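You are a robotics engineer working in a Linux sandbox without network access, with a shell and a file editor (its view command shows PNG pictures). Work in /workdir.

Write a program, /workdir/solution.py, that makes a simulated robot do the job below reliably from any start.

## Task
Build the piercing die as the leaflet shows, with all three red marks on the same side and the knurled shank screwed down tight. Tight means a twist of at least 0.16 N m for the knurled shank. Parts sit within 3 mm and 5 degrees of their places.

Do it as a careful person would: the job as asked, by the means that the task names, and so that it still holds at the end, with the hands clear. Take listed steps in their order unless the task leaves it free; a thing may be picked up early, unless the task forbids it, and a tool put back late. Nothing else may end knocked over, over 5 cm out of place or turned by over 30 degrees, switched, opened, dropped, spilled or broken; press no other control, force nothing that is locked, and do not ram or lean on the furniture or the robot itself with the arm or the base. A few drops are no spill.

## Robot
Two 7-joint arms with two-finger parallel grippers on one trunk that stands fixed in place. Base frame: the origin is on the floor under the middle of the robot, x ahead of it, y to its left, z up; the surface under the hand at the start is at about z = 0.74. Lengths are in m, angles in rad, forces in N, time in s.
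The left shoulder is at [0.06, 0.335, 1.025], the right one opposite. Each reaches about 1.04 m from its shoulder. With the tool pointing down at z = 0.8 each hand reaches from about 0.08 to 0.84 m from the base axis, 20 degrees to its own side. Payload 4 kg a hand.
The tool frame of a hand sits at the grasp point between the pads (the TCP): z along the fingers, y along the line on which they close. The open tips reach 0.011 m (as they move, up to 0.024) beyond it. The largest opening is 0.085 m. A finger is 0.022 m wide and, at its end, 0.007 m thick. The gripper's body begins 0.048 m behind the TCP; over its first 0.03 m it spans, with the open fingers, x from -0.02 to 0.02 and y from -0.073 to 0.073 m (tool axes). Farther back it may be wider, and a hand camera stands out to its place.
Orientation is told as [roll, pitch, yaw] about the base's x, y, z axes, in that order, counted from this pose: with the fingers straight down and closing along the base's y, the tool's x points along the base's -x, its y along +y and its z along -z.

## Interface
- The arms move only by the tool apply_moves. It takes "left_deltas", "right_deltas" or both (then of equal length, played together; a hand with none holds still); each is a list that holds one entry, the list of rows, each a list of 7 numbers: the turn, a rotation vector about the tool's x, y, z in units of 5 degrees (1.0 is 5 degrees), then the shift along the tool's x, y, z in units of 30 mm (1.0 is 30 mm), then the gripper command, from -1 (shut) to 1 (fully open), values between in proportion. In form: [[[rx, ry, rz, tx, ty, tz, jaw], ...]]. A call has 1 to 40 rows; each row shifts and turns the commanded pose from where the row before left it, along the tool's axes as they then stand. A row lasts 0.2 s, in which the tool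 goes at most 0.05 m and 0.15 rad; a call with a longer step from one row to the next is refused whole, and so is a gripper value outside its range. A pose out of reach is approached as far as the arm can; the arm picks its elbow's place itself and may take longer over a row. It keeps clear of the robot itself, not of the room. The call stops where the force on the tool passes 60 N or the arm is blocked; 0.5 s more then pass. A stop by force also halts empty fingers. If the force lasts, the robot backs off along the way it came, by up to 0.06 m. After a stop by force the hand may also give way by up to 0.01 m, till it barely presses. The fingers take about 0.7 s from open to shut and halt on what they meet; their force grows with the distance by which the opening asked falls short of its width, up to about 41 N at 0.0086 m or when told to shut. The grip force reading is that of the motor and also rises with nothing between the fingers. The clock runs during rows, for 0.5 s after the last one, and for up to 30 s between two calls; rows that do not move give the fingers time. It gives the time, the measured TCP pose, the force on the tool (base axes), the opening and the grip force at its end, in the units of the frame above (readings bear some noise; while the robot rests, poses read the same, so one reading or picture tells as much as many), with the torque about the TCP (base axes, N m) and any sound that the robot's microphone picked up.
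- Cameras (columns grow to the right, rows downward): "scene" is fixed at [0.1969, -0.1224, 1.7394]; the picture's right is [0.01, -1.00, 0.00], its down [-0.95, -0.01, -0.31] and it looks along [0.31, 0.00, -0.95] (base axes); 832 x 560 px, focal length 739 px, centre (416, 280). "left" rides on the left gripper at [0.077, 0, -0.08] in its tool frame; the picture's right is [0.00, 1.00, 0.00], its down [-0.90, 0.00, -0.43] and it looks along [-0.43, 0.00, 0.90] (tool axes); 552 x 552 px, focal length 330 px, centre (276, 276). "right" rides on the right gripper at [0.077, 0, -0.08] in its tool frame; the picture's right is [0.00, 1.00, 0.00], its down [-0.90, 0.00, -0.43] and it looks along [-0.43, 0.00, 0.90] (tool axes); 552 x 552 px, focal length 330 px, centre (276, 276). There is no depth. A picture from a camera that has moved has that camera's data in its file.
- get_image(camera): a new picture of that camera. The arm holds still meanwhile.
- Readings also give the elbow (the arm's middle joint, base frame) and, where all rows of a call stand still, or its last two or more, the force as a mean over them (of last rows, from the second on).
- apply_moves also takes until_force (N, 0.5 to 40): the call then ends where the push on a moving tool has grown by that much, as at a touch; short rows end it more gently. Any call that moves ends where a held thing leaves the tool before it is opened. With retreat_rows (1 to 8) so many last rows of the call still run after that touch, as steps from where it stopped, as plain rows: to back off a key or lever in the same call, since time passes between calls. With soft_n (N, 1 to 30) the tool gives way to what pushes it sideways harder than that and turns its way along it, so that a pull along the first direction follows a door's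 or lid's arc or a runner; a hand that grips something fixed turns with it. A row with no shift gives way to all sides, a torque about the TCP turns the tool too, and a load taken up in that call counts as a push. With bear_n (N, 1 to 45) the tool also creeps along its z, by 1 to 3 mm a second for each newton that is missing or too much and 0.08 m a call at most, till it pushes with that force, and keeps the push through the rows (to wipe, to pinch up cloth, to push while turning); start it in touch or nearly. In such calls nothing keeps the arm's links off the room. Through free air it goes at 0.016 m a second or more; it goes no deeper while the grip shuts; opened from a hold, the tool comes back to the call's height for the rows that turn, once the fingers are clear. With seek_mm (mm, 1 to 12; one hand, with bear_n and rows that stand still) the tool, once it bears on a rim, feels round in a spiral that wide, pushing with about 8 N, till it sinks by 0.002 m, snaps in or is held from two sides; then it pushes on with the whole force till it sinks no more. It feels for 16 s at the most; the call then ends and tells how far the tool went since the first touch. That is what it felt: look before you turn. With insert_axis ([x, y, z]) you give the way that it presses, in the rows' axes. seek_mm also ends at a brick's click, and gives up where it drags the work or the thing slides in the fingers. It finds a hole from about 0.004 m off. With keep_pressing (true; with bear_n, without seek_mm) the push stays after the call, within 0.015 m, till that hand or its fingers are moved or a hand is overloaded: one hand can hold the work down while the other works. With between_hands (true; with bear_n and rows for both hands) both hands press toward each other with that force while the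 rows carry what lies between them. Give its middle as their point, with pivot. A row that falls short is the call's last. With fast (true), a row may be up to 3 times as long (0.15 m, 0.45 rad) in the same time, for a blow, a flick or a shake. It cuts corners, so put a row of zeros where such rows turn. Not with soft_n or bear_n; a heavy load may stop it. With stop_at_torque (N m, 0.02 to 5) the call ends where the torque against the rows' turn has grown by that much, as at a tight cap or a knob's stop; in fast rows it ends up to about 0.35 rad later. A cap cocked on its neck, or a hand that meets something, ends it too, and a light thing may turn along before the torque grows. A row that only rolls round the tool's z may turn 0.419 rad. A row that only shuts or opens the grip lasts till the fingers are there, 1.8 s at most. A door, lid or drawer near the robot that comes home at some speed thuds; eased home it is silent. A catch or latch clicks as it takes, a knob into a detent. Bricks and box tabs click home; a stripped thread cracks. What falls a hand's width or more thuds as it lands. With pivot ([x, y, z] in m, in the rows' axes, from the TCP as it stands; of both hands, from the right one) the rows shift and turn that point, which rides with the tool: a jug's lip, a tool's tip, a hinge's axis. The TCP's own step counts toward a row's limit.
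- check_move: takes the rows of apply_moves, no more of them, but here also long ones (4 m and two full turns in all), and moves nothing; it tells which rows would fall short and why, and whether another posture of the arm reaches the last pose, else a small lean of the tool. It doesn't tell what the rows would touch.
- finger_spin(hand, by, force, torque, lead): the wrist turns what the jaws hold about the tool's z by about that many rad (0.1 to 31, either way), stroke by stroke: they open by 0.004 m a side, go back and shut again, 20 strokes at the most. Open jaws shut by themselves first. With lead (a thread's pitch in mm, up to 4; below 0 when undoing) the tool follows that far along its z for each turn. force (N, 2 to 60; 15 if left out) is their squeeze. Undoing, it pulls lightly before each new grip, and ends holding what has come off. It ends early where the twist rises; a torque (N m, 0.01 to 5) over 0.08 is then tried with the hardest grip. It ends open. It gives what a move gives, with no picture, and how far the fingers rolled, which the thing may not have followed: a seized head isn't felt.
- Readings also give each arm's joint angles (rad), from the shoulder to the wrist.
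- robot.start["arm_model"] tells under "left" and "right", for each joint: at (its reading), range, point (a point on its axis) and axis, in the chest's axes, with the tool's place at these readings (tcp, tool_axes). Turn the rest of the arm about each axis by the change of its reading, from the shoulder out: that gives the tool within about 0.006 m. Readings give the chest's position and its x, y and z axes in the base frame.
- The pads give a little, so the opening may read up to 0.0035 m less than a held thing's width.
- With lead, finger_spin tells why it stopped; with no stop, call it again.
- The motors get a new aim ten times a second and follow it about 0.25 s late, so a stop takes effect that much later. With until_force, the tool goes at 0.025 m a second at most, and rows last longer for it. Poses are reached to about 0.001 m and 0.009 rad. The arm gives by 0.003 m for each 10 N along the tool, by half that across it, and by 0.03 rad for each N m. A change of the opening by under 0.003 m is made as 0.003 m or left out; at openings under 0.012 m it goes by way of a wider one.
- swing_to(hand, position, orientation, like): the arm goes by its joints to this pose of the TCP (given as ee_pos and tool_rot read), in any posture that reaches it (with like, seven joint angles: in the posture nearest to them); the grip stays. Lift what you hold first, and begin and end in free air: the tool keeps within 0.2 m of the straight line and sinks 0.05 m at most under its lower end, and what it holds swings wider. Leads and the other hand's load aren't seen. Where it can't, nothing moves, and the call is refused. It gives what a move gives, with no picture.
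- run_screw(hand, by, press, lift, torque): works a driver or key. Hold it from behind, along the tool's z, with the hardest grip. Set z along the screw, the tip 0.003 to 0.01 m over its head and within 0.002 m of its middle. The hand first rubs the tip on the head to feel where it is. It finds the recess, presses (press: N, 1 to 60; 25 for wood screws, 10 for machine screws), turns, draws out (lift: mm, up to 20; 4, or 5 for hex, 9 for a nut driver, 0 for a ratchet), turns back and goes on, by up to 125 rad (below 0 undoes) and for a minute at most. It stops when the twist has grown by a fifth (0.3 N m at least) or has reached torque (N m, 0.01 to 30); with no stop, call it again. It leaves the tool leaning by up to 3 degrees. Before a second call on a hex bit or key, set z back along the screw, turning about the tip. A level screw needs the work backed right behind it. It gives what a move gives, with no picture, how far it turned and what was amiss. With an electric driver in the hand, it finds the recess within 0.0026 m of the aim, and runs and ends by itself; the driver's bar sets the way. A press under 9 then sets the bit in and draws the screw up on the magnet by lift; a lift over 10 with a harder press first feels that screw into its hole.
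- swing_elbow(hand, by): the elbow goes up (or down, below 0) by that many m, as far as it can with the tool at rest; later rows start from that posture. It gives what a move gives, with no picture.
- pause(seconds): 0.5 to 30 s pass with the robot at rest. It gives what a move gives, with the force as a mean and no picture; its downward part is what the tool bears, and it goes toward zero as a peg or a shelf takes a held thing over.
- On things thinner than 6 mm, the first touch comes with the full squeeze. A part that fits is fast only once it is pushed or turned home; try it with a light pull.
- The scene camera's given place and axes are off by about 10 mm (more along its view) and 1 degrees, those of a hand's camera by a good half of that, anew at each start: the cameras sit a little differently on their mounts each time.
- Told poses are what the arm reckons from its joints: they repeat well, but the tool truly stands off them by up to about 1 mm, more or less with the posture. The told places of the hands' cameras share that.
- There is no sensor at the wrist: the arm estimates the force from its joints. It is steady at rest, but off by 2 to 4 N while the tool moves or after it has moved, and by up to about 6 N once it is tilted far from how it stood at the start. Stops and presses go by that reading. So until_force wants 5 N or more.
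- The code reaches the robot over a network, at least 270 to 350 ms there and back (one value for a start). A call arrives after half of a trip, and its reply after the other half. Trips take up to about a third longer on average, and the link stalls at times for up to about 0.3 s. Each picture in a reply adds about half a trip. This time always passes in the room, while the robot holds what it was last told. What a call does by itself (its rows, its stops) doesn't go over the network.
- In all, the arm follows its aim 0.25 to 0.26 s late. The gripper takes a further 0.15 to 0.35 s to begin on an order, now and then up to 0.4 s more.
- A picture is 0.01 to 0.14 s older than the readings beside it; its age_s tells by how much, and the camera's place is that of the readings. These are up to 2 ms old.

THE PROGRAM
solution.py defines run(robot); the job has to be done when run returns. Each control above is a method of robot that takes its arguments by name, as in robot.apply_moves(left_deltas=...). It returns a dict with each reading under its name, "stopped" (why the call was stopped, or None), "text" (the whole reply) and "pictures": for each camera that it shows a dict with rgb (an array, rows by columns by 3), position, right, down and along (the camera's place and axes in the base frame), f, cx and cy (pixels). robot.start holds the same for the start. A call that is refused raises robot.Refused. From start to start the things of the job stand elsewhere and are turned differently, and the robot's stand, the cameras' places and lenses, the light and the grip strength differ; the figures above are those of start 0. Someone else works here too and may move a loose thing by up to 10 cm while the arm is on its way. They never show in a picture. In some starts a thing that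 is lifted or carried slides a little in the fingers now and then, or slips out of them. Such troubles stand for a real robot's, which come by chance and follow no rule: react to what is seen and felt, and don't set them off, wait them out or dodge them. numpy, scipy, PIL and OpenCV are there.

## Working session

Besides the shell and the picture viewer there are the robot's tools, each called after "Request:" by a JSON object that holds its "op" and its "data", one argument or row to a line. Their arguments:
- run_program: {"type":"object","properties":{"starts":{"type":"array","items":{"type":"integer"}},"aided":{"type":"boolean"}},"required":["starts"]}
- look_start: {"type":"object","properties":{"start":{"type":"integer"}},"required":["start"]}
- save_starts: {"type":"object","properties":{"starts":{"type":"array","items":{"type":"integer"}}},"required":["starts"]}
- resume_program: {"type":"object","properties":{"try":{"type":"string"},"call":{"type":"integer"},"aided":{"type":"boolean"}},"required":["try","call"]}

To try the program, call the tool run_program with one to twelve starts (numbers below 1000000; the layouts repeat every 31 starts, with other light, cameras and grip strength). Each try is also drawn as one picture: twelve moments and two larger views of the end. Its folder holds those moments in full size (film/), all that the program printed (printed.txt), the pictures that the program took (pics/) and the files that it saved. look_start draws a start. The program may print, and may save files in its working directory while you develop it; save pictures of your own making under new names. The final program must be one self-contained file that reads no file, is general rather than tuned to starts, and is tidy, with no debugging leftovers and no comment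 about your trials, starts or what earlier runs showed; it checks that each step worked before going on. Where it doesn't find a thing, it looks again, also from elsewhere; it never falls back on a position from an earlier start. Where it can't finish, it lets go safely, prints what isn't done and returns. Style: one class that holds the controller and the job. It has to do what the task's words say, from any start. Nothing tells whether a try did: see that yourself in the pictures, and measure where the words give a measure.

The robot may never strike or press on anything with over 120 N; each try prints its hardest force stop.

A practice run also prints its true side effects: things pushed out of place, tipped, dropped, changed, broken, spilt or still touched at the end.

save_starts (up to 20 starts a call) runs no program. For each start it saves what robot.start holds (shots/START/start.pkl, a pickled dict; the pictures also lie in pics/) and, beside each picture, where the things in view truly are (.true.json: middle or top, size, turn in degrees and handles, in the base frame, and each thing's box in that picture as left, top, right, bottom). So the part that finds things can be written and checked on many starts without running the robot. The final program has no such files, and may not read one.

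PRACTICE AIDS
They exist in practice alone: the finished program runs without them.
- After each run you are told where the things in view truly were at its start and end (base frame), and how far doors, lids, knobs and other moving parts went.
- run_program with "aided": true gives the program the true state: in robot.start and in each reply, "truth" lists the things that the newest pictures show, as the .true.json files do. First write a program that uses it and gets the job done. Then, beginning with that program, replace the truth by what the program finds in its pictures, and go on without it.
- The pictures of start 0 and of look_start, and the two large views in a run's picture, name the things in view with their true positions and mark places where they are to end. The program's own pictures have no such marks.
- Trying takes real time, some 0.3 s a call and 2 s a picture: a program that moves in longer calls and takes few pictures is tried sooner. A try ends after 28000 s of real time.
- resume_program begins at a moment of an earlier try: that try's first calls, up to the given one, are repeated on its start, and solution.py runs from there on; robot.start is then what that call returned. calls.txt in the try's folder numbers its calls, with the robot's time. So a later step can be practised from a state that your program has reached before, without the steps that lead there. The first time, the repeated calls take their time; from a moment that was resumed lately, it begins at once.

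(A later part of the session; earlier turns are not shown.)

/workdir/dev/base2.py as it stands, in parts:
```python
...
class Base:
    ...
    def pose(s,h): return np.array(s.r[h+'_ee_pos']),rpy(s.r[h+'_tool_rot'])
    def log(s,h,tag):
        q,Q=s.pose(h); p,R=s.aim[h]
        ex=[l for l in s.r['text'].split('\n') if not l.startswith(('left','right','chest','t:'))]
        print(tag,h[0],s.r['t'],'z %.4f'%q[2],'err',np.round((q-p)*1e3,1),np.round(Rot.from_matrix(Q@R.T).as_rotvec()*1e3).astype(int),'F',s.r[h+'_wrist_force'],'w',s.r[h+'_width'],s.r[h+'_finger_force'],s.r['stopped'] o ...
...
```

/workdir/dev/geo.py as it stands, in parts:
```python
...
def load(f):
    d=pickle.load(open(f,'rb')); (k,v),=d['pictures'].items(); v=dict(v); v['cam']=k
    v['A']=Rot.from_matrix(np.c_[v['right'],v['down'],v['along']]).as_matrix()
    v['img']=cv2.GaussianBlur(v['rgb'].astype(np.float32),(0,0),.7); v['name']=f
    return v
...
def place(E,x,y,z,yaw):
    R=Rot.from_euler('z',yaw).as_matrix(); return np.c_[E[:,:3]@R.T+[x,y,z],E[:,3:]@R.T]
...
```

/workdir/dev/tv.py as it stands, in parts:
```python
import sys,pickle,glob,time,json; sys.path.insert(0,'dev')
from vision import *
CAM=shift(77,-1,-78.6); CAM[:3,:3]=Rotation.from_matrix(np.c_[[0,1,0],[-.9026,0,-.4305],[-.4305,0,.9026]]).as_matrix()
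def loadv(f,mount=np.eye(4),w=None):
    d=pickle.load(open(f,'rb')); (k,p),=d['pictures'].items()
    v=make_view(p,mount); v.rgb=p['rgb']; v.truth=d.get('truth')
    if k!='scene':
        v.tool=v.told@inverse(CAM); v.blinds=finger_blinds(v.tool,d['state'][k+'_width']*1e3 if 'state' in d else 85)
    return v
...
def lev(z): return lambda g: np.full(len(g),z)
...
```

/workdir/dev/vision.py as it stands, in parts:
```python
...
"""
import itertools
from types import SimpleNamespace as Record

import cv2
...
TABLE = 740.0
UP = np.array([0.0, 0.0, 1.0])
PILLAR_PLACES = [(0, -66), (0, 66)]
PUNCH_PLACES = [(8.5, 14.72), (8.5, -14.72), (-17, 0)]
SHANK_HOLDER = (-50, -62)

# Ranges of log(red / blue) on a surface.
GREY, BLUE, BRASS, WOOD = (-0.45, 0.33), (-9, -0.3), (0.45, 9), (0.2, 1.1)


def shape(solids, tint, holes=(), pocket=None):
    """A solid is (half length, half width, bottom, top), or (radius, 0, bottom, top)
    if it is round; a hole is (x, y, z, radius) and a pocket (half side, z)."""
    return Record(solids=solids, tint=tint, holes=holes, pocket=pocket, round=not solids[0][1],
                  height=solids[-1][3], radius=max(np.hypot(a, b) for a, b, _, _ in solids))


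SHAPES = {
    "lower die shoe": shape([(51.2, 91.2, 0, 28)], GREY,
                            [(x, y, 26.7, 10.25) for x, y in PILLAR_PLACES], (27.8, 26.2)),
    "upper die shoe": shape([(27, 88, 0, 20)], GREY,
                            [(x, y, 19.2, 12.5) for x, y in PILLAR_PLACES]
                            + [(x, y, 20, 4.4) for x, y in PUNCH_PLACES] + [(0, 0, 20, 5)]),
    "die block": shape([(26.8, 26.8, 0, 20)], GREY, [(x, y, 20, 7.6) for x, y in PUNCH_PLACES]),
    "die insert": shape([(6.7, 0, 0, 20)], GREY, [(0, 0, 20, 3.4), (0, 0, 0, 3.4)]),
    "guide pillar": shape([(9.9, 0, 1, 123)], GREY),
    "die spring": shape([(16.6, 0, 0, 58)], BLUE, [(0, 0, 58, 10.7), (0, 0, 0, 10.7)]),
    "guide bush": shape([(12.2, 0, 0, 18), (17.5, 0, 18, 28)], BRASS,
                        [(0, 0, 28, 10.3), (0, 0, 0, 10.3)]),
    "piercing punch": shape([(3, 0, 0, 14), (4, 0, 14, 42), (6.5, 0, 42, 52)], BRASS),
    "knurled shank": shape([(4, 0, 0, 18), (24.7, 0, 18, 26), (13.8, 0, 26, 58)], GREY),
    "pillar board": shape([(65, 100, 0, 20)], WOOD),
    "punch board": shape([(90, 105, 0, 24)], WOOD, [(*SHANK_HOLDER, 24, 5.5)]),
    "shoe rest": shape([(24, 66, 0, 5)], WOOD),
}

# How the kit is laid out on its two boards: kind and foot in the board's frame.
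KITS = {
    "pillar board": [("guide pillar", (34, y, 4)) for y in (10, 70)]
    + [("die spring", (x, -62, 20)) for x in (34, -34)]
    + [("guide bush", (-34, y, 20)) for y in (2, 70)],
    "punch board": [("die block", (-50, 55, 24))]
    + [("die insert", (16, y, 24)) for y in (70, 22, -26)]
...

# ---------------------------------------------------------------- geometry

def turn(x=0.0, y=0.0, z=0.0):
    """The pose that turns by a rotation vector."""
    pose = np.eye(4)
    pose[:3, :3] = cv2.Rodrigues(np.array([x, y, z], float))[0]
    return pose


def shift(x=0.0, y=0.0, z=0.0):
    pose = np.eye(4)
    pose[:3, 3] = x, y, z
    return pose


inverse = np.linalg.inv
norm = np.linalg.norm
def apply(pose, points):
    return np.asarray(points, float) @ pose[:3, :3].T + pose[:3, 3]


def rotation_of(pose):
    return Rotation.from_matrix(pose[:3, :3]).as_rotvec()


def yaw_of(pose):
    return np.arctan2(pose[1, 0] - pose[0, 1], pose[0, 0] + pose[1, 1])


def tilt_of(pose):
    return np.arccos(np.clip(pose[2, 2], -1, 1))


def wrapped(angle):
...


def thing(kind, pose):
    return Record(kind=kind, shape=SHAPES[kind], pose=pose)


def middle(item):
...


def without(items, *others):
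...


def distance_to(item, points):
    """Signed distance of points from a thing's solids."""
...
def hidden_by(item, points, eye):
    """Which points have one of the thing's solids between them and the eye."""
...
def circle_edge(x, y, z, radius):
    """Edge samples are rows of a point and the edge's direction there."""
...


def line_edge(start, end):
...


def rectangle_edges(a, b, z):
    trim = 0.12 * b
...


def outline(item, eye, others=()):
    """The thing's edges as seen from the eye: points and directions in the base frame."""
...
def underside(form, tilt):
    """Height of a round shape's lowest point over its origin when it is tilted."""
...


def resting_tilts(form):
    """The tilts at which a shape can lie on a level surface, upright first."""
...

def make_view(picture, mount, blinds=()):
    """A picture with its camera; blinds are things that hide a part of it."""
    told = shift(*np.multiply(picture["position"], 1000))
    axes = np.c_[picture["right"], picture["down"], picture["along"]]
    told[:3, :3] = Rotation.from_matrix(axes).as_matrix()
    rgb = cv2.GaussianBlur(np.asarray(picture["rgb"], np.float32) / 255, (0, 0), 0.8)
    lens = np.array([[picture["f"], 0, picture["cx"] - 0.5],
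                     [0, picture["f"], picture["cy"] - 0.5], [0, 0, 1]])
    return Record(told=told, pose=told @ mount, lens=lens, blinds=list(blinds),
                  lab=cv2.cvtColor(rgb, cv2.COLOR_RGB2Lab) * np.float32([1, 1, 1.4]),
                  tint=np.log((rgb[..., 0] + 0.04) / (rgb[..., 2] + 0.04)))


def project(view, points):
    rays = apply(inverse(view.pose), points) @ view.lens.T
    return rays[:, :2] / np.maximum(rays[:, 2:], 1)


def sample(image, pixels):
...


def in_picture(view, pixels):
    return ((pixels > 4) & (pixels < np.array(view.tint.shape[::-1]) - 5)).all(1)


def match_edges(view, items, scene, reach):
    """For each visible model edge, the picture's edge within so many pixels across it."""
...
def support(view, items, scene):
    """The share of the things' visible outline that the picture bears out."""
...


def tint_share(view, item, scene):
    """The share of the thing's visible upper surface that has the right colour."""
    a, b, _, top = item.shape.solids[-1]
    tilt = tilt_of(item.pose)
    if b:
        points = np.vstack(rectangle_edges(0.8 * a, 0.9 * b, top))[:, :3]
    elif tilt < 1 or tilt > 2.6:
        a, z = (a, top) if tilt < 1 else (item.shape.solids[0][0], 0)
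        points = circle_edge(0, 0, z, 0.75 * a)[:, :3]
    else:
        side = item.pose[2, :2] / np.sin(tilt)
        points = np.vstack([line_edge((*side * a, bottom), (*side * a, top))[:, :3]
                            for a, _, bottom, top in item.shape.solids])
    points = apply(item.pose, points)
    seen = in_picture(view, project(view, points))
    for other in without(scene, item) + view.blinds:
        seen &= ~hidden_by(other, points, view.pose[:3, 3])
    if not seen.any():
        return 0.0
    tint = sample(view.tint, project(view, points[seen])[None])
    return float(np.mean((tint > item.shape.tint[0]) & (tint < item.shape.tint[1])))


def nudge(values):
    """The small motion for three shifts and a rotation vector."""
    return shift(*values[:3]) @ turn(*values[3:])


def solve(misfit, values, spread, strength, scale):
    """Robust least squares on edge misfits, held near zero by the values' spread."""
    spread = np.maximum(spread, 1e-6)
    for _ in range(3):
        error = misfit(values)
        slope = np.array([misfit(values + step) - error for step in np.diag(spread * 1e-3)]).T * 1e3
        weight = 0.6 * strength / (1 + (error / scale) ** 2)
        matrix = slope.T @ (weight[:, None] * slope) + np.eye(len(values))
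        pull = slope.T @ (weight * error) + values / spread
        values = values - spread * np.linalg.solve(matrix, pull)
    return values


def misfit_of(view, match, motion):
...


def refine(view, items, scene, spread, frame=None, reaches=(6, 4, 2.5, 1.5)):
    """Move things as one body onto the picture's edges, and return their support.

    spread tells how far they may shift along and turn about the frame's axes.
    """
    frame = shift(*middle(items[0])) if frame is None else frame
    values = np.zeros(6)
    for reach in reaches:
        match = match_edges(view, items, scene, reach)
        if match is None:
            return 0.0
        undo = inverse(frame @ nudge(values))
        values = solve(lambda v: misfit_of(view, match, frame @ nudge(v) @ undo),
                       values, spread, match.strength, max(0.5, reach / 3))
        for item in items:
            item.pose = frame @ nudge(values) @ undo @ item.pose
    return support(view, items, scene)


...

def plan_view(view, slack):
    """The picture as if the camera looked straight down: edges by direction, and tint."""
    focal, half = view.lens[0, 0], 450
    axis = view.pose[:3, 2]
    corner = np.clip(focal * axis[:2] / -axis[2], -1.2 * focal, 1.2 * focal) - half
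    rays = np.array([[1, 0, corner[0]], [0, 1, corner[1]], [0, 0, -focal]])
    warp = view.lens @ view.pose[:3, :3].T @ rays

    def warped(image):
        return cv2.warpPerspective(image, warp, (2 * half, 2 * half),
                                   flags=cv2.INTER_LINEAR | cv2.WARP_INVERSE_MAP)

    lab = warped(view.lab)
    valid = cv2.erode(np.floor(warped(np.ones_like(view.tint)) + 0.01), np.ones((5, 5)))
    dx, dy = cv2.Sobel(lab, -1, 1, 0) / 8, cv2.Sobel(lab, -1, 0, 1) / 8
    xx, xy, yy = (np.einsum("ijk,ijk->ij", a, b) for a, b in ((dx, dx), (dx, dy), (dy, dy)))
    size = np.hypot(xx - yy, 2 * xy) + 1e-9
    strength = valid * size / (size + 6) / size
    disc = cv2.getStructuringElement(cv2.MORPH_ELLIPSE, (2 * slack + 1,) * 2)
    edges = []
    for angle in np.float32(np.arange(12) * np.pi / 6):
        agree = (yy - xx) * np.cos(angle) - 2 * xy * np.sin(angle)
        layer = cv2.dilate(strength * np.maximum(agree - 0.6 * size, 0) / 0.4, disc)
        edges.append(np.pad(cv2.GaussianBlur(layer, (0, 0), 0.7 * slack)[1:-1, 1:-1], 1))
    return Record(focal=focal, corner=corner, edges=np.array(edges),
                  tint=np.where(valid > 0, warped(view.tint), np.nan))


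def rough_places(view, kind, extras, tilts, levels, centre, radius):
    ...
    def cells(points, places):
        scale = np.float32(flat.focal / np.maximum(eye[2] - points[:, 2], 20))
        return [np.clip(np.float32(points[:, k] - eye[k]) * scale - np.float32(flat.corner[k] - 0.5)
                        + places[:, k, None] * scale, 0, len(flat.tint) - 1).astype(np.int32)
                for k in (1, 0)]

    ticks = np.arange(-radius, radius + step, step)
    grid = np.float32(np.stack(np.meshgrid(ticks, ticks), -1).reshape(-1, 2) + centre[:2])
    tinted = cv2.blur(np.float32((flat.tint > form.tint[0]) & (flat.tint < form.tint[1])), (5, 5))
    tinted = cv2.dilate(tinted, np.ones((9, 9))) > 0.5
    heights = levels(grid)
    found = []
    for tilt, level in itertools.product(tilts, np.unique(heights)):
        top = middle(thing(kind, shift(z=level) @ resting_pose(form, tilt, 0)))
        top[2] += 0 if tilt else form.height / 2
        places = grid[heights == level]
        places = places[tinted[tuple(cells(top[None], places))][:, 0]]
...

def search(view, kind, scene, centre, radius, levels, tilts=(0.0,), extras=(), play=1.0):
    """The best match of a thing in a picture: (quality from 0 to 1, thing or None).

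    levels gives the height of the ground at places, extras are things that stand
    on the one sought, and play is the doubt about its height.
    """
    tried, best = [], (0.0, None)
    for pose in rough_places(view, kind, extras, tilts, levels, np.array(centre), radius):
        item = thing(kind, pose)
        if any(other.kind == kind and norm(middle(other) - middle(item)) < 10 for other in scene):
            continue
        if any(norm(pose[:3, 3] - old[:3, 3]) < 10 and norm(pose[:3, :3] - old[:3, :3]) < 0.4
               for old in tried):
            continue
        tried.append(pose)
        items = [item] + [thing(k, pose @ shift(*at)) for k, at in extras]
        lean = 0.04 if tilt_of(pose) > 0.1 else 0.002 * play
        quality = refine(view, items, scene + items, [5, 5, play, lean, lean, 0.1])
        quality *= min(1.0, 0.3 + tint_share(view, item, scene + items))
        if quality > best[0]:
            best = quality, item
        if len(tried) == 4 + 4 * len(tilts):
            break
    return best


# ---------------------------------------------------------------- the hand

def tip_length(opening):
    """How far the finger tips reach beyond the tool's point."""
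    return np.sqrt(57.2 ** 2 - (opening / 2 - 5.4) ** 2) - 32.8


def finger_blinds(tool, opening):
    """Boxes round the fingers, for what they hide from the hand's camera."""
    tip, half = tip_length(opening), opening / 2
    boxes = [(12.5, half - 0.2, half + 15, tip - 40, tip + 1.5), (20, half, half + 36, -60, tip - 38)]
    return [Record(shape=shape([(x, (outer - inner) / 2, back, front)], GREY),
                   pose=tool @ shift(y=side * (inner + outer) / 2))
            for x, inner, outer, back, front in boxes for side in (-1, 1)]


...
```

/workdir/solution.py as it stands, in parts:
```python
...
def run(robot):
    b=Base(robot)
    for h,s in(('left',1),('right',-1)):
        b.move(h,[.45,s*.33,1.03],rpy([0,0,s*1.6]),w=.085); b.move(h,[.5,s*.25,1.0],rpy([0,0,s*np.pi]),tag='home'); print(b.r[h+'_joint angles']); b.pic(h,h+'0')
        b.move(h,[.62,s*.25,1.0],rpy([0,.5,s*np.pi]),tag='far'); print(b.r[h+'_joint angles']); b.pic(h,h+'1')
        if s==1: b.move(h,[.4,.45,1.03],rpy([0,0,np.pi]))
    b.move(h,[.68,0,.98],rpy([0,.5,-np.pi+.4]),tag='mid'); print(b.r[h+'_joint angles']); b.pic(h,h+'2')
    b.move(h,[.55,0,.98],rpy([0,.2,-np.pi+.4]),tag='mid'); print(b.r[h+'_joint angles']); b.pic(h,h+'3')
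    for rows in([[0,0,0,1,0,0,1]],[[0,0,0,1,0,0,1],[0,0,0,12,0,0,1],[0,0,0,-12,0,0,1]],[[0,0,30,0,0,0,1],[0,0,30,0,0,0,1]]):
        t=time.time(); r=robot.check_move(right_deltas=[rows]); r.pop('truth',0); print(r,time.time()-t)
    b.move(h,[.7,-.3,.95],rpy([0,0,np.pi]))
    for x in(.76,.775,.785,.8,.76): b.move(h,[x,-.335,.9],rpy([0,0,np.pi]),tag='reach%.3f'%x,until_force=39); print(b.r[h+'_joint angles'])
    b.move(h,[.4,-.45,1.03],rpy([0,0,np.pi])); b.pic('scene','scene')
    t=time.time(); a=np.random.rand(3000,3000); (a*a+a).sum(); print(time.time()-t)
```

```bash
cd /workdir && python - <<'E'
import re
s=open('dev/vision.py').read()

s=s.replace('''# Ranges of log(red / blue) on a surface.
GREY, BLUE, BRASS, WOOD = (-0.45, 0.33), (-9, -0.3), (0.45, 9), (0.2, 1.1)


def shape(solids, tint, holes=(), pocket=None):
    """A solid is (half length, half width, bottom, top), or (radius, 0, bottom, top)
    if it is round; a hole is (x, y, z, radius) and a pocket (half side, z)."""
    return Record(solids=solids, tint=tint, holes=holes, pocket=pocket, round=not solids[0][1],
                  height=solids[-1][3], radius=max(np.hypot(a, b) for a, b, _, _ in solids))
''','''# Least and most of log(red / blue), and of lightness relative to the whole picture.
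STEEL = (-0.45, 0.35), (0.33, 9)
BLACK = (-0.45, 0), (0.38, 1.1)
BLUE = (-9, 0), (-0.3, 9)
BRASS = (0.45, 0), (9, 9)
WOOD = (0.2, 0.2), (1.4, 9)


def shape(solids, colour, holes=(), pocket=None, mark=None):
    """A solid is (half x, half y, bottom, top), or (radius, 0, bottom, top) if it is round.

    A hole is (x, y, z, radius), a pocket (half side, z) and a red mark (x, z).
    """
    return Record(solids=solids, colour=colour, holes=holes, pocket=pocket, mark=mark,
                  round=not solids[0][1], height=solids[-1][3],
                  radius=max(np.hypot(a, b) for a, b, _, _ in solids))
''')
a=s.index('SHAPES = {'); b=s.index('# How the kit')
s=s[:a]+'''SHAPES = {
    "lower die shoe": shape([(51.2, 91.2, 0, 28)], STEEL,
                            [(x, y, 26.7, 10.25) for x, y in PILLAR_PLACES],
                            pocket=(27.8, 26.2), mark=(-45, 28)),
    "upper die shoe": shape([(27, 88, 0, 20)], STEEL,
                            [(x, y, 19.2, 12.5) for x, y in PILLAR_PLACES]
                            + [(x, y, 20, 4.4) for x, y in PUNCH_PLACES] + [(0, 0, 20, 5)],
                            mark=(-27, 12)),
    "die block": shape([(26.8, 26.8, 0, 20)], BLACK, [(x, y, 20, 7.6) for x, y in PUNCH_PLACES],
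                       mark=(-27, 13)),
    "die insert": shape([(6.7, 0, 0, 20)], STEEL, [(0, 0, 20, 3.4), (0, 0, 0, 3.4)]),
    "guide pillar": shape([(9.9, 0, 1, 123)], STEEL),
    "die spring": shape([(16.6, 0, 0, 58)], BLUE, [(0, 0, 58, 10.7), (0, 0, 0, 10.7)]),
    "guide bush": shape([(12.2, 0, 0, 18), (17.5, 0, 18, 28)], BRASS,
                        [(0, 0, 28, 10.3), (0, 0, 0, 10.3)]),
    "piercing punch": shape([(3, 0, 0, 14), (4, 0, 14, 42), (6.5, 0, 42, 52)], BRASS),
    "knurled shank": shape([(4, 0, 0, 18), (24.7, 0, 18, 26), (13.8, 0, 26, 58)], BLACK),
    "pillar board": shape([(65, 100, 0, 20)], WOOD),
    "punch board": shape([(90, 105, 0, 24)], WOOD, [(-50, -62, 24, 5.5)]),
    "shoe rest": shape([(24, 66, 0, 5)], WOOD),
}

'''+s[b:]
s=s.replace('SHANK_HOLDER = (-50, -62)\n','')
s=s.replace('''def thing(kind, pose):
    return Record(kind=kind, shape=SHAPES[kind], pose=pose)
''','''def thing(kind, pose, carrier=None):
    """A thing in the room; it moves along with its carrier."""
    return Record(kind=kind, shape=SHAPES[kind], pose=pose, carrier=carrier)
''')
a=s.index('def make_view'); b=s.index('def project')
s=s[:a]+'''def make_view(picture, mount, blinds=()):
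    """A picture with its camera; blinds are things that hide a part of it."""
    told = shift(*np.multiply(picture["position"], 1000))
    axes = np.c_[picture["right"], picture["down"], picture["along"]]
    told[:3, :3] = Rotation.from_matrix(axes).as_matrix()
    lens = np.array([[picture["f"], 0, picture["cx"] - 0.5],
                     [0, picture["f"], picture["cy"] - 0.5], [0, 0, 1]])
    rgb = cv2.GaussianBlur(np.asarray(picture["rgb"], np.float32) / 255, (0, 0), 0.8)
    lab = cv2.cvtColor(rgb, cv2.COLOR_RGB2Lab) * np.float32([1, 1, 1.4])
    colour = np.dstack([np.log((rgb[..., 0] + 0.04) / (rgb[..., 2] + 0.04)),
                        lab[..., 0] / max(np.median(lab[..., 0]), 1)])
    return Record(told=told, pose=told @ mount, lens=lens, lab=lab, colour=colour,
                  blinds=list(blinds))


'''+s[b:]
s=s.replace("np.array(view.tint.shape[::-1])","np.array(view.lab.shape[1::-1])")
a=s.index('def tint_share'); b=s.index('def nudge')
s=s[:a]+'''def visible_pixels(view, points, scene):
    """Where those of the points that the camera can see lie in its picture."""
    seen = in_picture(view, project(view, points))
    for item in scene + view.blinds:
        seen &= ~hidden_by(item, points, view.pose[:3, 3])
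    return project(view, points[seen])


def has_colour(values, colour):
    return ((values >= colour[0]) & (values <= colour[1])).all(-1)


def colour_share(view, points, scene, colour, otherwise):
    pixels = visible_pixels(view, points, scene)
    return has_colour(sample(view.colour, pixels[None]), colour).mean() if len(pixels) else otherwise


def upper_surface(item):
    a, b, _, top = item.shape.solids[-1]
    tilt = tilt_of(item.pose)
    if b:
        points = np.vstack(rectangle_edges(0.8 * a, 0.9 * b, top))
    elif tilt < 1:
        points = circle_edge(0, 0, top, 0.75 * a)
    elif tilt > 2.6:
        points = circle_edge(0, 0, 0, 0.9 * item.shape.solids[0][0])
    else:
        side = item.pose[2, :2] / np.sin(tilt)
        points = np.vstack([line_edge((*side * a, bottom), (*side * a, top))
                            for a, _, bottom, top in item.shape.solids])
    return apply(item.pose, points[:, :3])


def likeness(view, items, scene):
    """From 0 to 1, how well outline and colour show the things where they are thought to be."""
    others = without(scene, items[0])
    colour = colour_share(view, upper_surface(items[0]), others, items[0].shape.colour, 1.0)
    return support(view, items, scene) * min(1.0, 0.4 + colour)


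def mark_share(view, item, scene):
    """How much of the thing's red mark shows in its place."""
    x, z = item.shape.mark
    pixels = visible_pixels(view, apply(item.pose, line_edge((x, -12, z), (x, 12, z))[:, :3]),
                            scene + [item])
    if not len(pixels):
        return 0.0
    _, red, yellow = sample(view.lab, pixels[None])[0].T
    return np.mean((red > 10) & (red > 0.6 * yellow))


'''+s[b:]
a=s.index('def refine('); b=s.index('def plan_view')
s=s[:a]+'''def refine(views, items, scene, spread, frame=None, reaches=(6, 4, 2.5, 1.5)):
    """Move things as one body onto the pictures' edges, and return their likeness.

    spread tells how far they may shift along and turn about the frame's axes.
    """
    frame = shift(*middle(items[0])) if frame is None else frame
    values = np.zeros(6)
    for reach in reaches:
        pairs = [(view, match) for view in views if (match := match_edges(view, items, scene, reach))]
        if not pairs:
            return 0.0
        undo = inverse(frame @ nudge(values))
        values = solve(lambda v: np.concatenate([misfit_of(*pair, frame @ nudge(v) @ undo)
                                                 for pair in pairs]),
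                       values, spread, [match for _, match in pairs], max(0.5, reach / 3))
        for item in items:
            item.pose = frame @ nudge(values) @ undo @ item.pose
    return min(likeness(view, items, scene) for view in views)


def turn_to_mark(views, item, scene):
    """Give a marked plate that one of its like turns which its holes and its mark bear out."""
    a, b, _, _ = item.shape.solids[0]
    turned = [thing(item.kind, item.pose @ turn(z=angle))
              for angle in np.arange(0, 6, np.pi / 2 if a == b else np.pi)]
    others = without(scene, item)
    item.pose = max(turned, key=lambda other: sum(
        support(view, [other], others) + 0.2 * mark_share(view, other, others) for view in views)).pose


def fit_mount(sightings, scene):
    """The camera mount by which several (view, thing) show one thing on the table, and its pose."""
    matches = [match_edges(view, [item], scene, 1.5) for view, item in sightings]
    first = sightings[0][1].pose

    def pose_of(values):
        return shift(*first[:2, 3] + values[6:8], TABLE) @ turn(z=yaw_of(first) + values[8])

    def misfit(values):
        return np.concatenate([
            misfit_of(Record(pose=view.told @ nudge(values[:6]), lens=view.lens), match,
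                      pose_of(values) @ inverse(item.pose))
            for (view, item), match in zip(sightings, matches)])

    values = np.zeros(9)
    for scale in (50, 3, 0.7):
        values = solve(misfit, values, [8, 8, 8, 0.012, 0.012, 0.012, 20, 20, 0.1], matches, scale)
    return Record(mount=nudge(values[:6]), pose=pose_of(values), misfit=np.mean(abs(misfit(values))))


'''+s[b:]
s=s.replace('''def solve(misfit, values, spread, strength, scale):
    """Robust least squares on edge misfits, held near zero by the values' spread."""
    spread = np.maximum(spread, 1e-6)
''','''def solve(misfit, values, spread, matches, scale):
    """Robust least squares on edge misfits, held near zero by the values' spread."""
    spread = np.maximum(spread, 1e-6)
    strength = np.concatenate([match.strength for match in matches])
''')
s=s.replace("edges by direction, and tint.","edges by direction, and colour.")
s=s.replace("np.ones_like(view.tint)","np.ones_like(view.lab[..., 0])")
s=s.replace("tint=np.where(valid > 0, warped(view.tint), np.nan))","colour=np.where(valid[..., None] > 0, warped(view.colour), np.nan))")
s=s.replace("len(flat.tint)","len(flat.colour)")
s=s.replace("np.float32((flat.tint > form.tint[0]) & (flat.tint < form.tint[1]))","np.float32(has_colour(flat.colour, form.colour))")
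a=s.index("        items = [item] + [thing(k, pose @ shift(*at)) for k, at in extras]\n        lean"); b=s.index("        if quality > best[0]:")
s=s[:a]+'''        items = [item] + [thing(k, pose @ shift(*at)) for k, at in extras]
        lean = 0.04 if tilt_of(pose) > 0.1 else 0.002 * play
        quality = refine([view], items, scene + items, [5, 5, play, lean, lean, 0.1],
                         reaches=(9, 6, 4, 2.5, 1.5)[item.shape.round:])
        quality *= plausibility(view, item, scene + items)
'''+s[b:]
s=s.replace('''def search(view''','''def plausibility(view, item, scene):
    """Less than 1 for a thing that is mostly hidden, inside another, or not surrounded by wood."""
    others = without(scene, item)
    points, _ = outline(item, view.pose[:3, 3])
    seen = len(visible_pixels(view, points, others)) / len(points)
    ring = circle_edge(*middle(item)[:2], TABLE, item.shape.radius + 25)[:, :3]
    wood = colour_share(view, ring, scene, WOOD, 1.0)
    return min(1.0, 0.4 + seen) * min(1.0, 0.5 + wood)


def search(view''')
s=s.replace("back, front)], GREY)","back, front)], BLACK)")
open('dev/vision.py','w').write(s)
E
cat > dev/t3.py <<'E'
from tv import *
# calibration test on run 004 views + run 007 
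import os
for hand in('right','left'):
    S=[]
    for f in sorted(glob.glob('runs/004_start0/c*.pkl')):
        d=pickle.load(open(f,'rb'))
        if hand not in d['pictures']: continue
        v=loadv(f); t=time.time()
        q,it=search(v,'lower die shoe',[],(530,-100),40,lev(740),play=8)
        if it is None: print(f,'none'); continue
        turn_to_mark([v],it,[])
        print(f[-7:],hand,'%.2f'%q,np.round(it.pose[:3,3],1),'%.3f'%yaw_of(it.pose),'tool',np.round(v.tool[:3,3]),'%.2f %.2f'%(yaw_of(v.tool@turn(y=np.pi)),np.pi-tilt_of(v.tool)),'mark',mark_share(v,it,[]),'%.1fs'%(time.time()-t))
        if q>.7: S.append((v,it))
    for sub in(S,S[:4],S[::2],S[1::2]):
        r=fit_mount(sub,[]); print(np.round(r.mount[:3,3],2),np.round(rotation_of(r.mount)*1e3,1),np.round(r.pose[:3,3],2),'%.4f %.2f'%(yaw_of(r.pose),r.misfit))
    pickle.dump(fit_mount(S,[]).mount,open(f'dev/mount0_{hand}.pkl','wb'))
E
python dev/t3.py; python - <<'E'
import pickle,numpy as np
z=[]
for s in range(31):
    d=pickle.load(open(f'/workdir/shots/{s}/start.pkl','rb')); z.append(d['left_ee_pos']+d['right_ee_pos']+[d['left_tool_rot'][2],d['right_tool_rot'][2]]+d['chest position'])
z=np.array(z); print(z.min(0),z.max(0))
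E
```

```text
c00.pkl right 0.98 [ 529.5 -108.   744.6] -0.008 tool [ 530. -101.  830.] 0.01 0.00 mark 1.0 0.5s
c01.pkl right 1.00 [ 530.2 -107.9  744.5] -0.010 tool [ 530. -100.  911.] -0.00 0.00 mark 1.0 0.4s
c02.pkl right 0.97 [ 534.7 -106.8  744.2] -0.010 tool [ 530. -100.  849.] 0.80 0.00 mark 1.0 0.4s
c03.pkl right 0.94 [ 537.1 -104.1  744.5] -0.012 tool [ 530. -101.  850.] 1.31 0.00 mark 1.0 0.4s
c04.pkl right 0.95 [ 525.5 -104.7  744.6] -0.011 tool [ 531. -100.  850.] -0.70 0.01 mark 1.0 0.4s
c05.pkl right 0.89 [524.  -99.7 746.1] -0.006 tool [ 530. -100.  850.] -1.50 0.01 mark 1.0 0.4s
c06.pkl right 0.93 [ 531.6 -108.   744.8] -0.009 tool [ 568. -100.  862.] -0.01 0.40 mark 1.0 0.4s
c07.pkl right 0.98 [ 529.5 -108.8  741.4] -0.011 tool [ 530. -139.  862.] 0.01 0.40 mark 1.0 0.4s
c08.pkl right 0.96 [ 529.8 -105.3  746.9] -0.009 tool [530. -61. 863.] -0.00 0.39 mark 1.0 0.4s
c09.pkl right 0.93 [ 527.7 -107.   743.7] -0.008 tool [ 483. -100.  858.] 0.00 0.49 mark 1.0 0.4s
[4.78 0.42 4.86] [  6.   10.  -17.1] [ 530.95 -101.02  740.  ] 0.0088 0.57
[6.18 0.43 4.57] [ 6.9  1.8 -2.2] [ 530.75 -101.38  740.  ] -0.0082 0.42
[4.94 0.68 4.88] [  6.1   9.1 -13.4] [ 531.14 -101.02  740.  ] 0.0047 0.53
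[4.56 0.17 4.96] [  5.2  11.3 -18.4] [ 530.9 -101.   740. ] 0.0106 0.61
c10.pkl left 0.98 [524.9 -99.9 747.6] -0.001 tool [530. -98. 859.] 0.01 0.00 mark 1.0 0.4s
c11.pkl left 1.00 [524.7 -99.9 748.3] -0.003 tool [529. -98. 941.] 0.00 0.00 mark 1.0 0.4s
c12.pkl left 0.99 [ 526.2 -103.7  747.3] 0.000 tool [529. -99. 880.] 0.80 0.00 mark 1.0 0.4s
c13.pkl left 0.92 [ 529.4 -105.6  747.5] -0.003 tool [ 528. -101.  880.] 1.50 0.01 mark 1.0 0.4s
c14.pkl left 0.98 [526.3 -96.5 748.1] -0.001 tool [531. -98. 881.] -0.70 0.01 mark 1.0 0.4s
c15.pkl left 0.94 [529.2 -95.4 748.2] -0.002 tool [532. -99. 881.] -1.22 0.00 mark 1.0 0.4s
c16.pkl left 0.99 [527.8 -97.6 748.8] -0.004 tool [557. -98. 886.] -0.58 0.22 mark 1.0 0.4s
c17.pkl left 0.99 [526.5 -99.2 748.6] -0.001 tool [ 546. -113.  887.] -0.39 0.19 mark 1.0 0.4s
c18.pkl left 1.00 [524.9 -96.9 747.4] -0.005 tool [530. -48. 890.] 0.00 0.40 mark 1.0 0.4s
c19.pkl left 0.92 [522.2 -99.8 744.6] -0.002 tool [468. -99. 884.] -0.00 0.50 mark 1.0 0.4s
[-1.06  1.07  9.4 ] [-1.4  2.5 -3.1] [ 530.18 -100.47  740.  ] 0.0012 0.54
[-0.71  1.09  9.18] [-2.3  1.  -0.6] [ 530.21 -100.28  740.  ] -0.0016 0.46
[-1.14  1.47  9.32] [0.4 2.9 0.4] [ 530.14 -100.34  740.  ] -0.0025 0.46
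[-0.8   0.05  9.5 ] [-5.7  1.4 -4.3] [ 530.29 -100.54  740.  ] 0.0020 0.57
[ 4.3300e-01  7.7500e-02  9.8580e-01  3.0640e-01 -5.7540e-01  9.8540e-01
 -2.0000e-03 -4.0000e-03 -2.0000e-04 -2.0000e-04  1.0246e+00] [ 5.3530e-01  5.7940e-01  1.0906e+00  5.7480e-01 -1.1300e-01  1.0902e+00
  2.0000e-03  3.0000e-03  2.0000e-04  2.0000e-04  1.0250e+00]
```

```bash
cd /workdir && python - <<'E'
s=open('dev/vision.py').read()
a=s.index('# ---------------------------------------------------------------- the hand')
open('dev/vision.py','w').write(s[:a].rstrip()+'\n')
E
cat > dev/job.py <<'E'


# ---------------------------------------------------------------- arm and hand

def tool_pose(reading, hand):
    pose = shift(*np.multiply(reading[hand + "_ee_pos"], 1000))
    pose[:3, :3] = Rotation.from_euler("xyz", reading[hand + "_tool_rot"]).as_matrix()
    return pose @ turn(y=np.pi)


def tool_at(x, y, z, lean_x, lean_y, yaw):
    return shift(x, y, z) @ turn(lean_x, lean_y) @ turn(z=yaw) @ turn(y=np.pi)


def posture_of(hand, tools):
    """How the arm stands at one or many tool poses; roll is 0 with the camera outward."""
    axis, front = tools[..., :3, 2], tools[..., :3, 0]
    line = tools[..., :3, 3] - WRIST_TO_TOOL * axis - np.multiply(SHOULDER, (1, SIDES[hand], 1))
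    stretch = norm(line, axis=-1)
    bearing = np.arctan2(line[..., 1], line[..., 0])
    slope = np.arcsin(line[..., 2] / stretch) - np.arccos(np.clip(
        (stretch ** 2 + FOREARM ** 2 - UPPER_ARM ** 2) / (2 * stretch * FOREARM), -1, 1))
    outward = axis[..., 0] * np.cos(bearing) + axis[..., 1] * np.sin(bearing)
    bend = np.arccos(np.clip(outward * np.cos(slope) + axis[..., 2] * np.sin(slope), -1, 1))
    level = front[..., :2] + axis[..., :2] * front[..., 2:] / (1 + 1e-9 - axis[..., 2:])
    roll = wrapped(np.arctan2(level[..., 1], level[..., 0]) - bearing)
    return Record(stretch=stretch, bearing=bearing, bend=bend, roll=roll,
                  lean=np.arccos(np.clip(-axis[..., 2], -1, 1)))


def effort(hand, tools):
    """How awkward tool poses are for the arm; infinite where they are out of its reach."""
    arm = posture_of(hand, tools)
    across = -SIDES[hand] * tools[..., 1, 3]
    cost = (2 * arm.lean + 0.04 * arm.roll ** 2 + np.maximum(arm.stretch - 690, 0) / 80
            + np.maximum(across, 0) / 600 + 2 * np.maximum(0.4 - arm.bend, 0))
    possible = ((arm.stretch > 280) & (arm.stretch < 724) & (arm.bend > 0.15) & (arm.bend < 1.9)
                & (abs(arm.roll) < 2.4) & (arm.lean < 1.1) & (across < 240))
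    return np.where(possible, cost, np.inf)


def tools_between(hand, start, goal, step, angle):
    """Poses from start to goal that keep the wrist's roll within its range."""
    ends = []
    for tool in (start, goal):
        arm = posture_of(hand, tool)
        lean = np.cross(tool[:3, 2], UP)[:2] / np.sinc(arm.lean / np.pi)
        ends.append(np.r_[tool[:3, 3], lean, arm.bearing + arm.roll + np.pi])
    way = ends[1] - ends[0]
    count = 2 + int(max(norm(way[:3]) / step, norm(way[3:]) / angle))
    return np.array([tool_at(*values) for values in np.linspace(*ends, count)])


def rows_along(start, tools, opening, step, angle):
    rows = []
    for tool in tools:
        way, twist = tool[:3, 3] - start[:3, 3], rotation_of(inverse(start) @ tool)
        count = 1 + int(max(norm(way) / step, norm(twist) / angle))
        for _ in range(count):
            row = np.r_[twist / np.radians(5), way @ start[:3, :3] / 30] / count
            rows.append(row.tolist() + [2 * opening / OPEN - 1])
            start = shift(*way / count) @ start @ turn(*twist / count)
    return rows


def tip_length(opening):
    """How far the finger tips reach beyond the tool's point."""
    return np.sqrt(57.2 ** 2 - (opening / 2 - 5.4) ** 2) - 32.8


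def finger_blinds(tool, opening):
    """Boxes round the fingers, for what they hide from the hand's camera."""
    tip, half = tip_length(opening), opening / 2
    boxes = [(12.5, half - 0.2, half + 15, tip - 40, tip + 1.5), (20, half, half + 36, -60, tip - 38)]
    return [Record(shape=shape([(x, (outer - inner) / 2, back, front)], BLACK),
                   pose=tool @ shift(y=side * (inner + outer) / 2))
            for x, inner, outer, back, front in boxes for side in (-1, 1)]


def hand_balls(opening):
    """Fingers, gripper, camera and wrist as rows of centre and radius in the tool frame."""
    tip, half = tip_length(opening), opening / 2
    balls = [(x, half + y, tip - back, 0) for back in (0, 6, 14, 24, 34)
             for x in (-11, -5, 0, 5, 11) for y in ((0, 7, 13) if back else (0, 7))]
    balls += [(x, half + 17, tip - 44, 14) for x in (-6, 6)]
    balls += [(0, 12, -66, 20), (0, 35, -66, 20), (0, 55, -56, 20), (55, 25, -172, 28)]
    balls += [(x, -y, z, radius) for x, y, z, radius in balls]
    balls += [(77, 0, -84, 22), (60, 0, -120, 25), (-55, 0, -130, 28), (0, 0, -110, 42)]
    return np.array(balls + [(0, 0, z, 50) for z in (-160, -220, -290)], float)


def part_balls(item):
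    """Points on a thing's surface, as balls of no radius."""
    edges = []
    for a, b, bottom, top in item.shape.solids:
        for z in np.linspace(bottom, top, 2 + int((top - bottom) / 30)):
            edges += (rectangle_edges(a, b, z) + [line_edge((0, -b, z), (0, b, z))] if b
                      else [circle_edge(0, 0, z, a)])
    return np.pad(apply(item.pose, np.vstack(edges)[::2, :3]), [(0, 0), (0, 1)])


def gaps(tools, balls, scene):
    """The room that the balls have at each tool pose (columns) to the table and each thing."""
    points = balls[:, :3] @ tools[:, :3, :3].transpose(0, 2, 1) + tools[:, None, :3, 3]
    distances = [points[..., 2] - TABLE] + [
        distance_to(item, points.reshape(-1, 3)).reshape(len(tools), -1) for item in scene]
    return (np.array(distances) - balls[:, 3]).min(2)


def like_poses(kind, pose, spins=24):
    """All poses in which a part looks as it does in this one."""
    form = SHAPES[kind]
    if not form.round:
        return pose[None]
    poses = np.array([pose @ turn(z=2 * np.pi * k / spins) for k in range(spins)])
    if len(form.solids) == 1:
        poses = np.vstack([poses, poses @ shift(z=form.height) @ turn(x=np.pi)])
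    return poses


def grips_of(kind):
    """The ways to hold a part, each with the tool's pose in the part's frame."""
    form = SHAPES[kind]
    a, b, bottom, top = form.solids[-1]
    overlap = GRIP_DEPTHS[kind]
    sides = [0] if form.round else [0, 1, 2, 3] if a == b else [1, 3]
    pitches = [-15, -5, 5, 15] + list(range(-170, 181, 10) if form.round else range(-40, 41, 10))
    skews = [0, 7, -7, 14, -14, 20, -20, 25, -25] if b > a else [0]
    offsets = [0, -5, 5] if form.round else [0]
    heights = [top - overlap / 2] + [0.65 * top] * (top > 100)
    axis = np.outer(np.arange(bottom, top) + 0.5, UP)
    for side, pitch, skew, height in itertools.product(sides, pitches, np.radians(skews), heights):
        width = 2 * a * np.cos(skew) + top * abs(np.sin(skew))
        tip = tip_length(width)
        aimed = (shift(z=height) @ turn(z=side * np.pi / 2) @ turn(y=np.pi + np.radians(pitch))
                 @ turn(x=skew))
        for offset, short in itertools.product(offsets, (0, 2.5, 5, 8)):
            tool = aimed @ shift(offset, 0, overlap / 2 - short - tip)
            x, _, z = apply(inverse(tool), axis).T
            contact = np.sum((abs(x) < 11) & (z < tip) & (z > tip - 36))
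            if contact < (14 if skew else 5):
                continue
            cost = (2 * max(0, 1 - contact / overlap) + 0.03 * (abs(offset) + short)
                    + (1 + abs(skew)) * bool(skew))
            for room, extra in ((20, 0), (10, 0.3)):
                yield Record(tool=tool, width=width, opening=width + room, cost=cost + extra)


# ---------------------------------------------------------------- the job

class Setback(Exception):
    """A step did not work out; it may be tried again."""


class DieBuilder:
    """Controls the arms, of which one works while the other is parked, and builds the die."""

    def __init__(self, robot):
        self.robot = robot
        self.reading = robot.start
        self.aims = {hand: tool_pose(robot.start, hand) for hand in SIDES}
        self.mounts = {camera: np.eye(4) for camera in (*SIDES, "scene")}
        self.hand = "right"
        self.opening = OPEN
        self.held = None
        self.scene = []
        self.base = None
        self.built = []
        self.chance = np.random.default_rng(0)

    # ------------------------------------------------------------ moving

    @property
    def tool(self):
        return tool_pose(self.reading, self.hand)

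    @property
    def aim(self):
        return self.aims[self.hand]

    @property
    def width(self):
        return 1000 * self.reading[self.hand + "_width"]

    def move(self, tools, step=35.0, **options):
        """Go through tool poses on straight lines; False if something stopped the hand."""
        rows = rows_along(self.aim, tools, self.opening, step, 0.145)
        for first in range(0, len(rows), 40):
            deltas = {self.hand + "_deltas": [rows[first:first + 40]]}
            self.reading = self.robot.apply_moves(**deltas, **options)
            if self.reading["stopped"]:
                break
        error = inverse(tools[-1]) @ self.tool
        if self.reading["stopped"] or norm(error[:3, 3]) > 3:
            self.aims[self.hand] = self.tool
        else:
            gain = 0 if options else 0.35
            self.aims[self.hand] = tools[-1] @ nudge(gain * np.r_[error[:3, 3], rotation_of(error)])
        if self.held:
            self.held.part.pose = self.tool @ self.held.pose
            if self.width < self.held.least_width:
                raise Setback(f"the {self.held.part.kind} slipped out of the fingers")
        return not self.reading["stopped"]

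    def rise(self, height, step=15.0, **options):
        return self.move([shift(z=height) @ self.aim], step, **options)

    def set_fingers(self, opening):
        self.opening = float(min(opening, OPEN))
        row = [0.0] * 6 + [2 * self.opening / OPEN - 1]
        self.reading = self.robot.apply_moves(**{self.hand + "_deltas": [[row]]})

    def obstacles(self):
        return without(self.scene, self.held and self.held.part)

    def lifts_to_clear(self, tools, opening):
        """How far each pose must be raised for the hand and its load to be in free air."""
        balls = hand_balls(max(opening, self.width))
        if self.held:
            balls = np.vstack([balls, part_balls(thing(self.held.part.kind, self.held.pose))])
        lifts, low = np.zeros(len(tools)), np.ones(len(tools), bool)
        while low.any():
            room = gaps(tools[low] + np.multiply.outer(lifts[low], shift(z=1) - np.eye(4)),
                        balls, self.obstacles())
            room[0] -= 50
            missing = 20 - room.min(0)
            lifts[low] += np.where(missing > 0, missing + 2, 0)
            low[low] = missing > 0
        return lifts

    def travel(self, goal, opening=OPEN):
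        """Go to a tool pose over everything that stands on the table."""
        opening = self.opening if self.held else opening
        tools = tools_between(self.hand, self.aim, goal, 28, 0.13)
        heights = tools[:, 2, 3] + self.lifts_to_clear(tools, opening)
        heights = np.max([np.pad(heights, 1, "edge")[k:k + len(tools)] for k in range(3)], axis=0)
        tools[:, 2, 3] = np.minimum(np.maximum.accumulate(heights),
                                    np.maximum.accumulate(heights[::-1])[::-1])
        if opening > self.opening and tools[0, 2, 3] > self.aim[2, 3] + 10:
            self.move(tools[:1])
        self.opening = opening
        if not self.move([*tools, goal]):
            raise Setback("the arm was stopped on its way")
        if norm((self.tool - goal)[:3, 3]) > 2:
            self.move([goal])
        if norm((self.tool - goal)[:3, 3]) > 4 or norm(rotation_of(inverse(goal) @ self.tool)) > 0.05:
            raise Setback("the arm did not reach its pose")

    def in_reach(self, hand, goals):
        """Ask the robot whether the arm can go through these poses from where it is."""
        ends = [self.aims[hand], *goals]
        tools = np.vstack([tools_between(hand, *leg, 150, 0.6)[1:] for leg in zip(ends, goals)])
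        rows = rows_along(ends[0], tools, OPEN, np.inf, np.inf)
        return "short" not in self.robot.check_move(**{hand + "_deltas": [rows[:40]]})["text"]

    def park(self):
        self.travel(tool_at(400, 450 * SIDES[self.hand], 1030, 0, 0, np.pi))

    def use(self, hand):
        if hand != self.hand:
            self.park()
            self.hand = hand

    def unfold(self):
        """Bring both arms into the elbow-up posture at their parking places."""
        for self.hand, side in SIDES.items():
            try:
                self.reading = self.robot.swing_to(
                    hand=self.hand, position=[0.4, 0.45 * side, 1.03], orientation=[0, 0, np.pi],
                    like=[0.3 * side, 0.15, 0, 1.85, 0, 1.15, 0.3])
                self.aims[self.hand] = self.tool
            except self.robot.Refused:
                self.rise(30)
            self.park()

    # ------------------------------------------------------------ seeing

    def look(self, camera=None):
        blinds = [] if camera else finger_blinds(self.tool, self.width)
        camera = camera or self.hand
        picture = self.robot.get_image(camera=camera)["pictures"][camera]
        return make_view(picture, self.mounts[camera], blinds)

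    def look_at(self, point, roll=0.0, distance=120.0, aside=(0, 0), least_lean=0.0, hand=None):
        """Point a hand at a place from the given distance and take a picture."""
        if self.held:
            hand, aside = self.hand, (40, 100)
        options = []
        for side, lean in itertools.product([hand] if hand else SIDES,
                                            np.arange(least_lean, 1, 0.05)):
            bearing = posture_of(side, tool_at(*point, 0, 0, 0)).bearing
            tool = tool_at(*point, lean * np.sin(bearing), -lean * np.cos(bearing),
                           bearing + roll + np.pi) @ inverse(shift(*aside, distance))
            tool = shift(z=self.lifts_to_clear(tool[None], OPEN)[0]) @ tool
            options.append((effort(side, tool) + 0.4 * (side != self.hand), side, tool))
        cost, side, tool = min(options, key=lambda option: option[0])
        if np.isinf(cost):
            raise Setback("no hand can look at the place")
        self.use(side)
        self.travel(tool)
        return self.look()

    def survey(self, near):
        """Pictures of the table, each with the place and radius to search in it."""
        places = [(x, y, TABLE) for x in (430, 700) for y in (-480, -240, 0, 240, 480)]
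        centre = np.array([560, 0, TABLE]) if near is None else near
        places.sort(key=lambda place: norm(place - centre))
        for place in [near] * (near is not None) + [None] + places:
            if place is None:
                self.park()
                yield self.look("scene"), (560, 0), 640
                continue
            with suppress(Setback):
                yield self.look_at(place, distance=210), place, 230

    def family(self, item):
        """A thing and all that it carries."""
        return [item] + [member for other in self.scene if other.carrier is item
                         for member in self.family(other)]

    def put(self, item, pose):
        motion = pose @ inverse(item.pose)
        for member in self.family(item):
            member.pose = motion @ member.pose

    def ground(self, places, but):
        """The height of the table or of the level plate on it at each place."""
        heights = np.full(len(places), TABLE)
        for item in without(self.obstacles(), *self.family(but)):
            if not item.shape.round and item.shape.radius > but.shape.radius + 10:
                over = distance_to(item, np.c_[places, np.full(len(places), middle(item)[2])]) < 0
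                heights[over] = np.maximum(heights[over], item.pose[2, 3] + item.shape.height)
        return heights

    def spot(self, view, item, centre, radius, play):
        """Search one picture for a thing, and move it to where it shows."""
        family = self.family(item)
        extras = [(member.kind, (inverse(item.pose) @ member.pose)[:3, 3]) for member in family[1:]]
        others = without(self.scene, *family)
        rests = (REST_HEIGHT, 0) if item.kind == "upper die shoe" else (0,)
        quality, hit = max((search(view, item.kind, others, centre, radius,
                                   lambda places: self.ground(places, item) + rest,
                                   resting_tilts(item.shape), extras, play) for rest in rests),
                           key=lambda result: result[0])
        if quality < 0.65:
            return False
        if hit.shape.mark:
            turn_to_mark([view], hit, others)
        self.put(item, hit.pose)
        return True

    def track(self, views, item, spread=LEVEL):
        """Correct the pose of a thing that should be about where it was; False if it is not."""
        before = item.pose
        if refine(views, self.family(item), self.scene, spread) > 0.7:
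            return True
        self.put(item, before)
        return False

    def study(self, item):
        """Measure a roughly placed thing in two close pictures."""
        views = []
        for roll in (-0.7, 0.7):
            views.append(self.look_at(middle(item), roll, 70 + 0.7 * item.shape.radius))
            if not self.spot(views[-1], item, middle(item), 45, 2):
                return False
        if not tilt_of(item.pose) > 0.05:
            self.put(item, shift(*item.pose[:3, 3]) @ turn(z=yaw_of(item.pose)))
            return self.track(views, item, (3, 3, 3, 0, 0, 0.05))
        return self.track(views, item, (3, 3, 3, 0.1, 0.1, 0.1))

    def locate(self, item):
        """Find a thing that is not where it was, looking from ever more places."""
        for view, centre, radius in self.survey(middle(item) if item.pose[2, 3] else None):
            before = item.pose
            with suppress(Setback):
                if self.spot(view, item, centre, radius, 8) and self.study(item):
                    return
            self.put(item, before)
        raise Setback(f"the {item.kind} is nowhere to be seen")

    def calibrate(self, hand):
        """Find how the hand's camera sits, from pictures of the lower shoe."""
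        sightings = []
        for roll, distance, aside in CALIBRATION_VIEWS:
            view = self.look_at(middle(self.base), roll * SIDES[hand], distance, aside, hand=hand)
            if self.spot(view, self.base, middle(self.base), 50, 8):
                sightings.append((view, thing(self.base.kind, self.base.pose)))
        if len(sightings) < len(CALIBRATION_VIEWS) - 1:
            return False
        fit = fit_mount(sightings, without(self.scene, self.base))
        if fit.misfit > 1.2:
            return False
        self.mounts[hand], self.base.pose = fit.mount, fit.pose
        return True

    def take_stock(self):
        """Find the kit and calibrate both hand cameras."""
        self.base, *others = (thing(kind, np.eye(4)) for kind in (
            "lower die shoe", "pillar board", "upper die shoe", "punch board", "knurled shank"))
        self.scene = [self.base] + others + [thing(kind, shift(*at), board) for board in others
                                             for kind, at in KITS.get(board.kind, ())]
        hands = list(SIDES)
        for view, centre, radius in self.survey(None):
            seen = self.spot(view, self.base, centre, radius, 12)
            for item in others:
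                if not item.pose[2, 3]:
                    self.spot(view, item, centre, radius, 12)
            while seen and hands and self.calibrate(hands[-1]):
                hands.pop()
            if not hands:
                break
        else:
            raise Setback("the lower die shoe is nowhere to be seen")
        for item in others:
            with suppress(Setback):
                if item.pose[2, 3] and self.study(item):
                    continue
            self.locate(item)

    # ------------------------------------------------------------ handling

    def plan(self, part, goal):
        """The best hand and grip to take a part and bring it to a pose, or None."""
        grips = list(grips_of(part.kind))
        in_part = np.array([grip.tool for grip in grips])[:, None]
        ends = [like_poses(part.kind, pose) @ in_part for pose in (part.pose, goal)]
        others = without(self.scene, part)
        nearby = [[item for item in others if distance_to(item, pose[None, :3, 3])[0] < 220]
                  for pose in (part.pose, goal)]
        lifts = shift(z=HOVER), shift(z=SEATS[part.kind].depth + 14)
        options = []
        for hand in SIDES:
            efforts = [np.maximum(effort(hand, tools), effort(hand, lift @ tools))
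                       for tools, lift in zip(ends, lifts)]
            for index, grip in enumerate(grips):
                cost = grip.cost + 0.1 * (hand != self.hand)
                costs = [row[index] for row in efforts]
                options.append((cost + costs[0].min() + costs[1].min(), cost, costs, hand, index))
        best = None
        for bound, cost, costs, hand, index in sorted(options, key=lambda option: option[0]):
            if bound >= (best.cost if best else np.inf):
                break
            grip, chosen = grips[index], []
            for end, opening in enumerate((grip.opening, grip.width + 8)):
                usable = np.isfinite(costs[end])
                tools = ends[end][index][usable]
                balls = np.vstack([hand_balls(grip.width), hand_balls(opening)])
                room = gaps(tools, balls, nearby[end])
                own = gaps(grip.tool[None], hand_balls(grip.width + 3),
                           [thing(part.kind, np.eye(4))])[1]
                total = costs[end][usable] + 0.06 * np.maximum(6 - room, 0).sum(0)
                total[np.minimum(room.min(0), own) < 0.5] = np.inf
                cost += total.min()
                chosen.append(tools[total.argmin()])
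                if cost >= (best.cost if best else np.inf):
                    break
            else:
                pick, place = chosen
                if self.in_reach(hand, [lifts[0] @ pick, pick, lifts[1] @ place, place]):
                    best = Record(cost=cost, hand=hand, grip=grip, pick=pick, place=place)
        return best

    def take(self, part, plan):
        """Grip a part as planned, after a last look at it."""
        self.use(plan.hand)
        self.travel(shift(z=HOVER) @ plan.pick, plan.grip.opening)
        view, planned = self.look(), part.pose
        standing = tilt_of(part.pose) < 0.05
        if part.carrier and not self.track([view], part.carrier):
            self.locate(part.carrier)
            raise Setback(f"the {part.carrier.kind} had been moved")
        if not self.track([view], part, (2, 2, 0, 0, 0, 0 if part.shape.round and standing else 0.05)):
            part.carrier = None
            self.locate(part)
            raise Setback(f"the {part.kind} had been moved")
        pick = part.pose @ inverse(planned) @ plan.pick
        if not self.move([shift(z=25) @ pick, pick], step=5, until_force=10):
            raise Setback(f"the fingers met something at the {part.kind}")
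        self.set_fingers(0)
        error = inverse(self.tool) @ pick
        pose = nudge([error[0, 3], 0, error[2, 3], 0, rotation_of(error)[1], 0])
        part.carrier = None
        self.held = Record(part=part, pose=pose @ inverse(plan.grip.tool),
                           least_width=2 * part.shape.solids[-1][0] - 3)
        if not self.held.least_width < self.width < plan.grip.width + 3:
            raise Setback(f"the fingers missed the {part.kind}")
        self.rise(25, step=8)

    def let_go(self):
        self.held = None
        self.set_fingers(self.width + 8)

    def measure_held(self, view):
        """Correct the pose of the part in the fingers, where it may have slid or swung."""
        part, tool = self.held.part, self.tool
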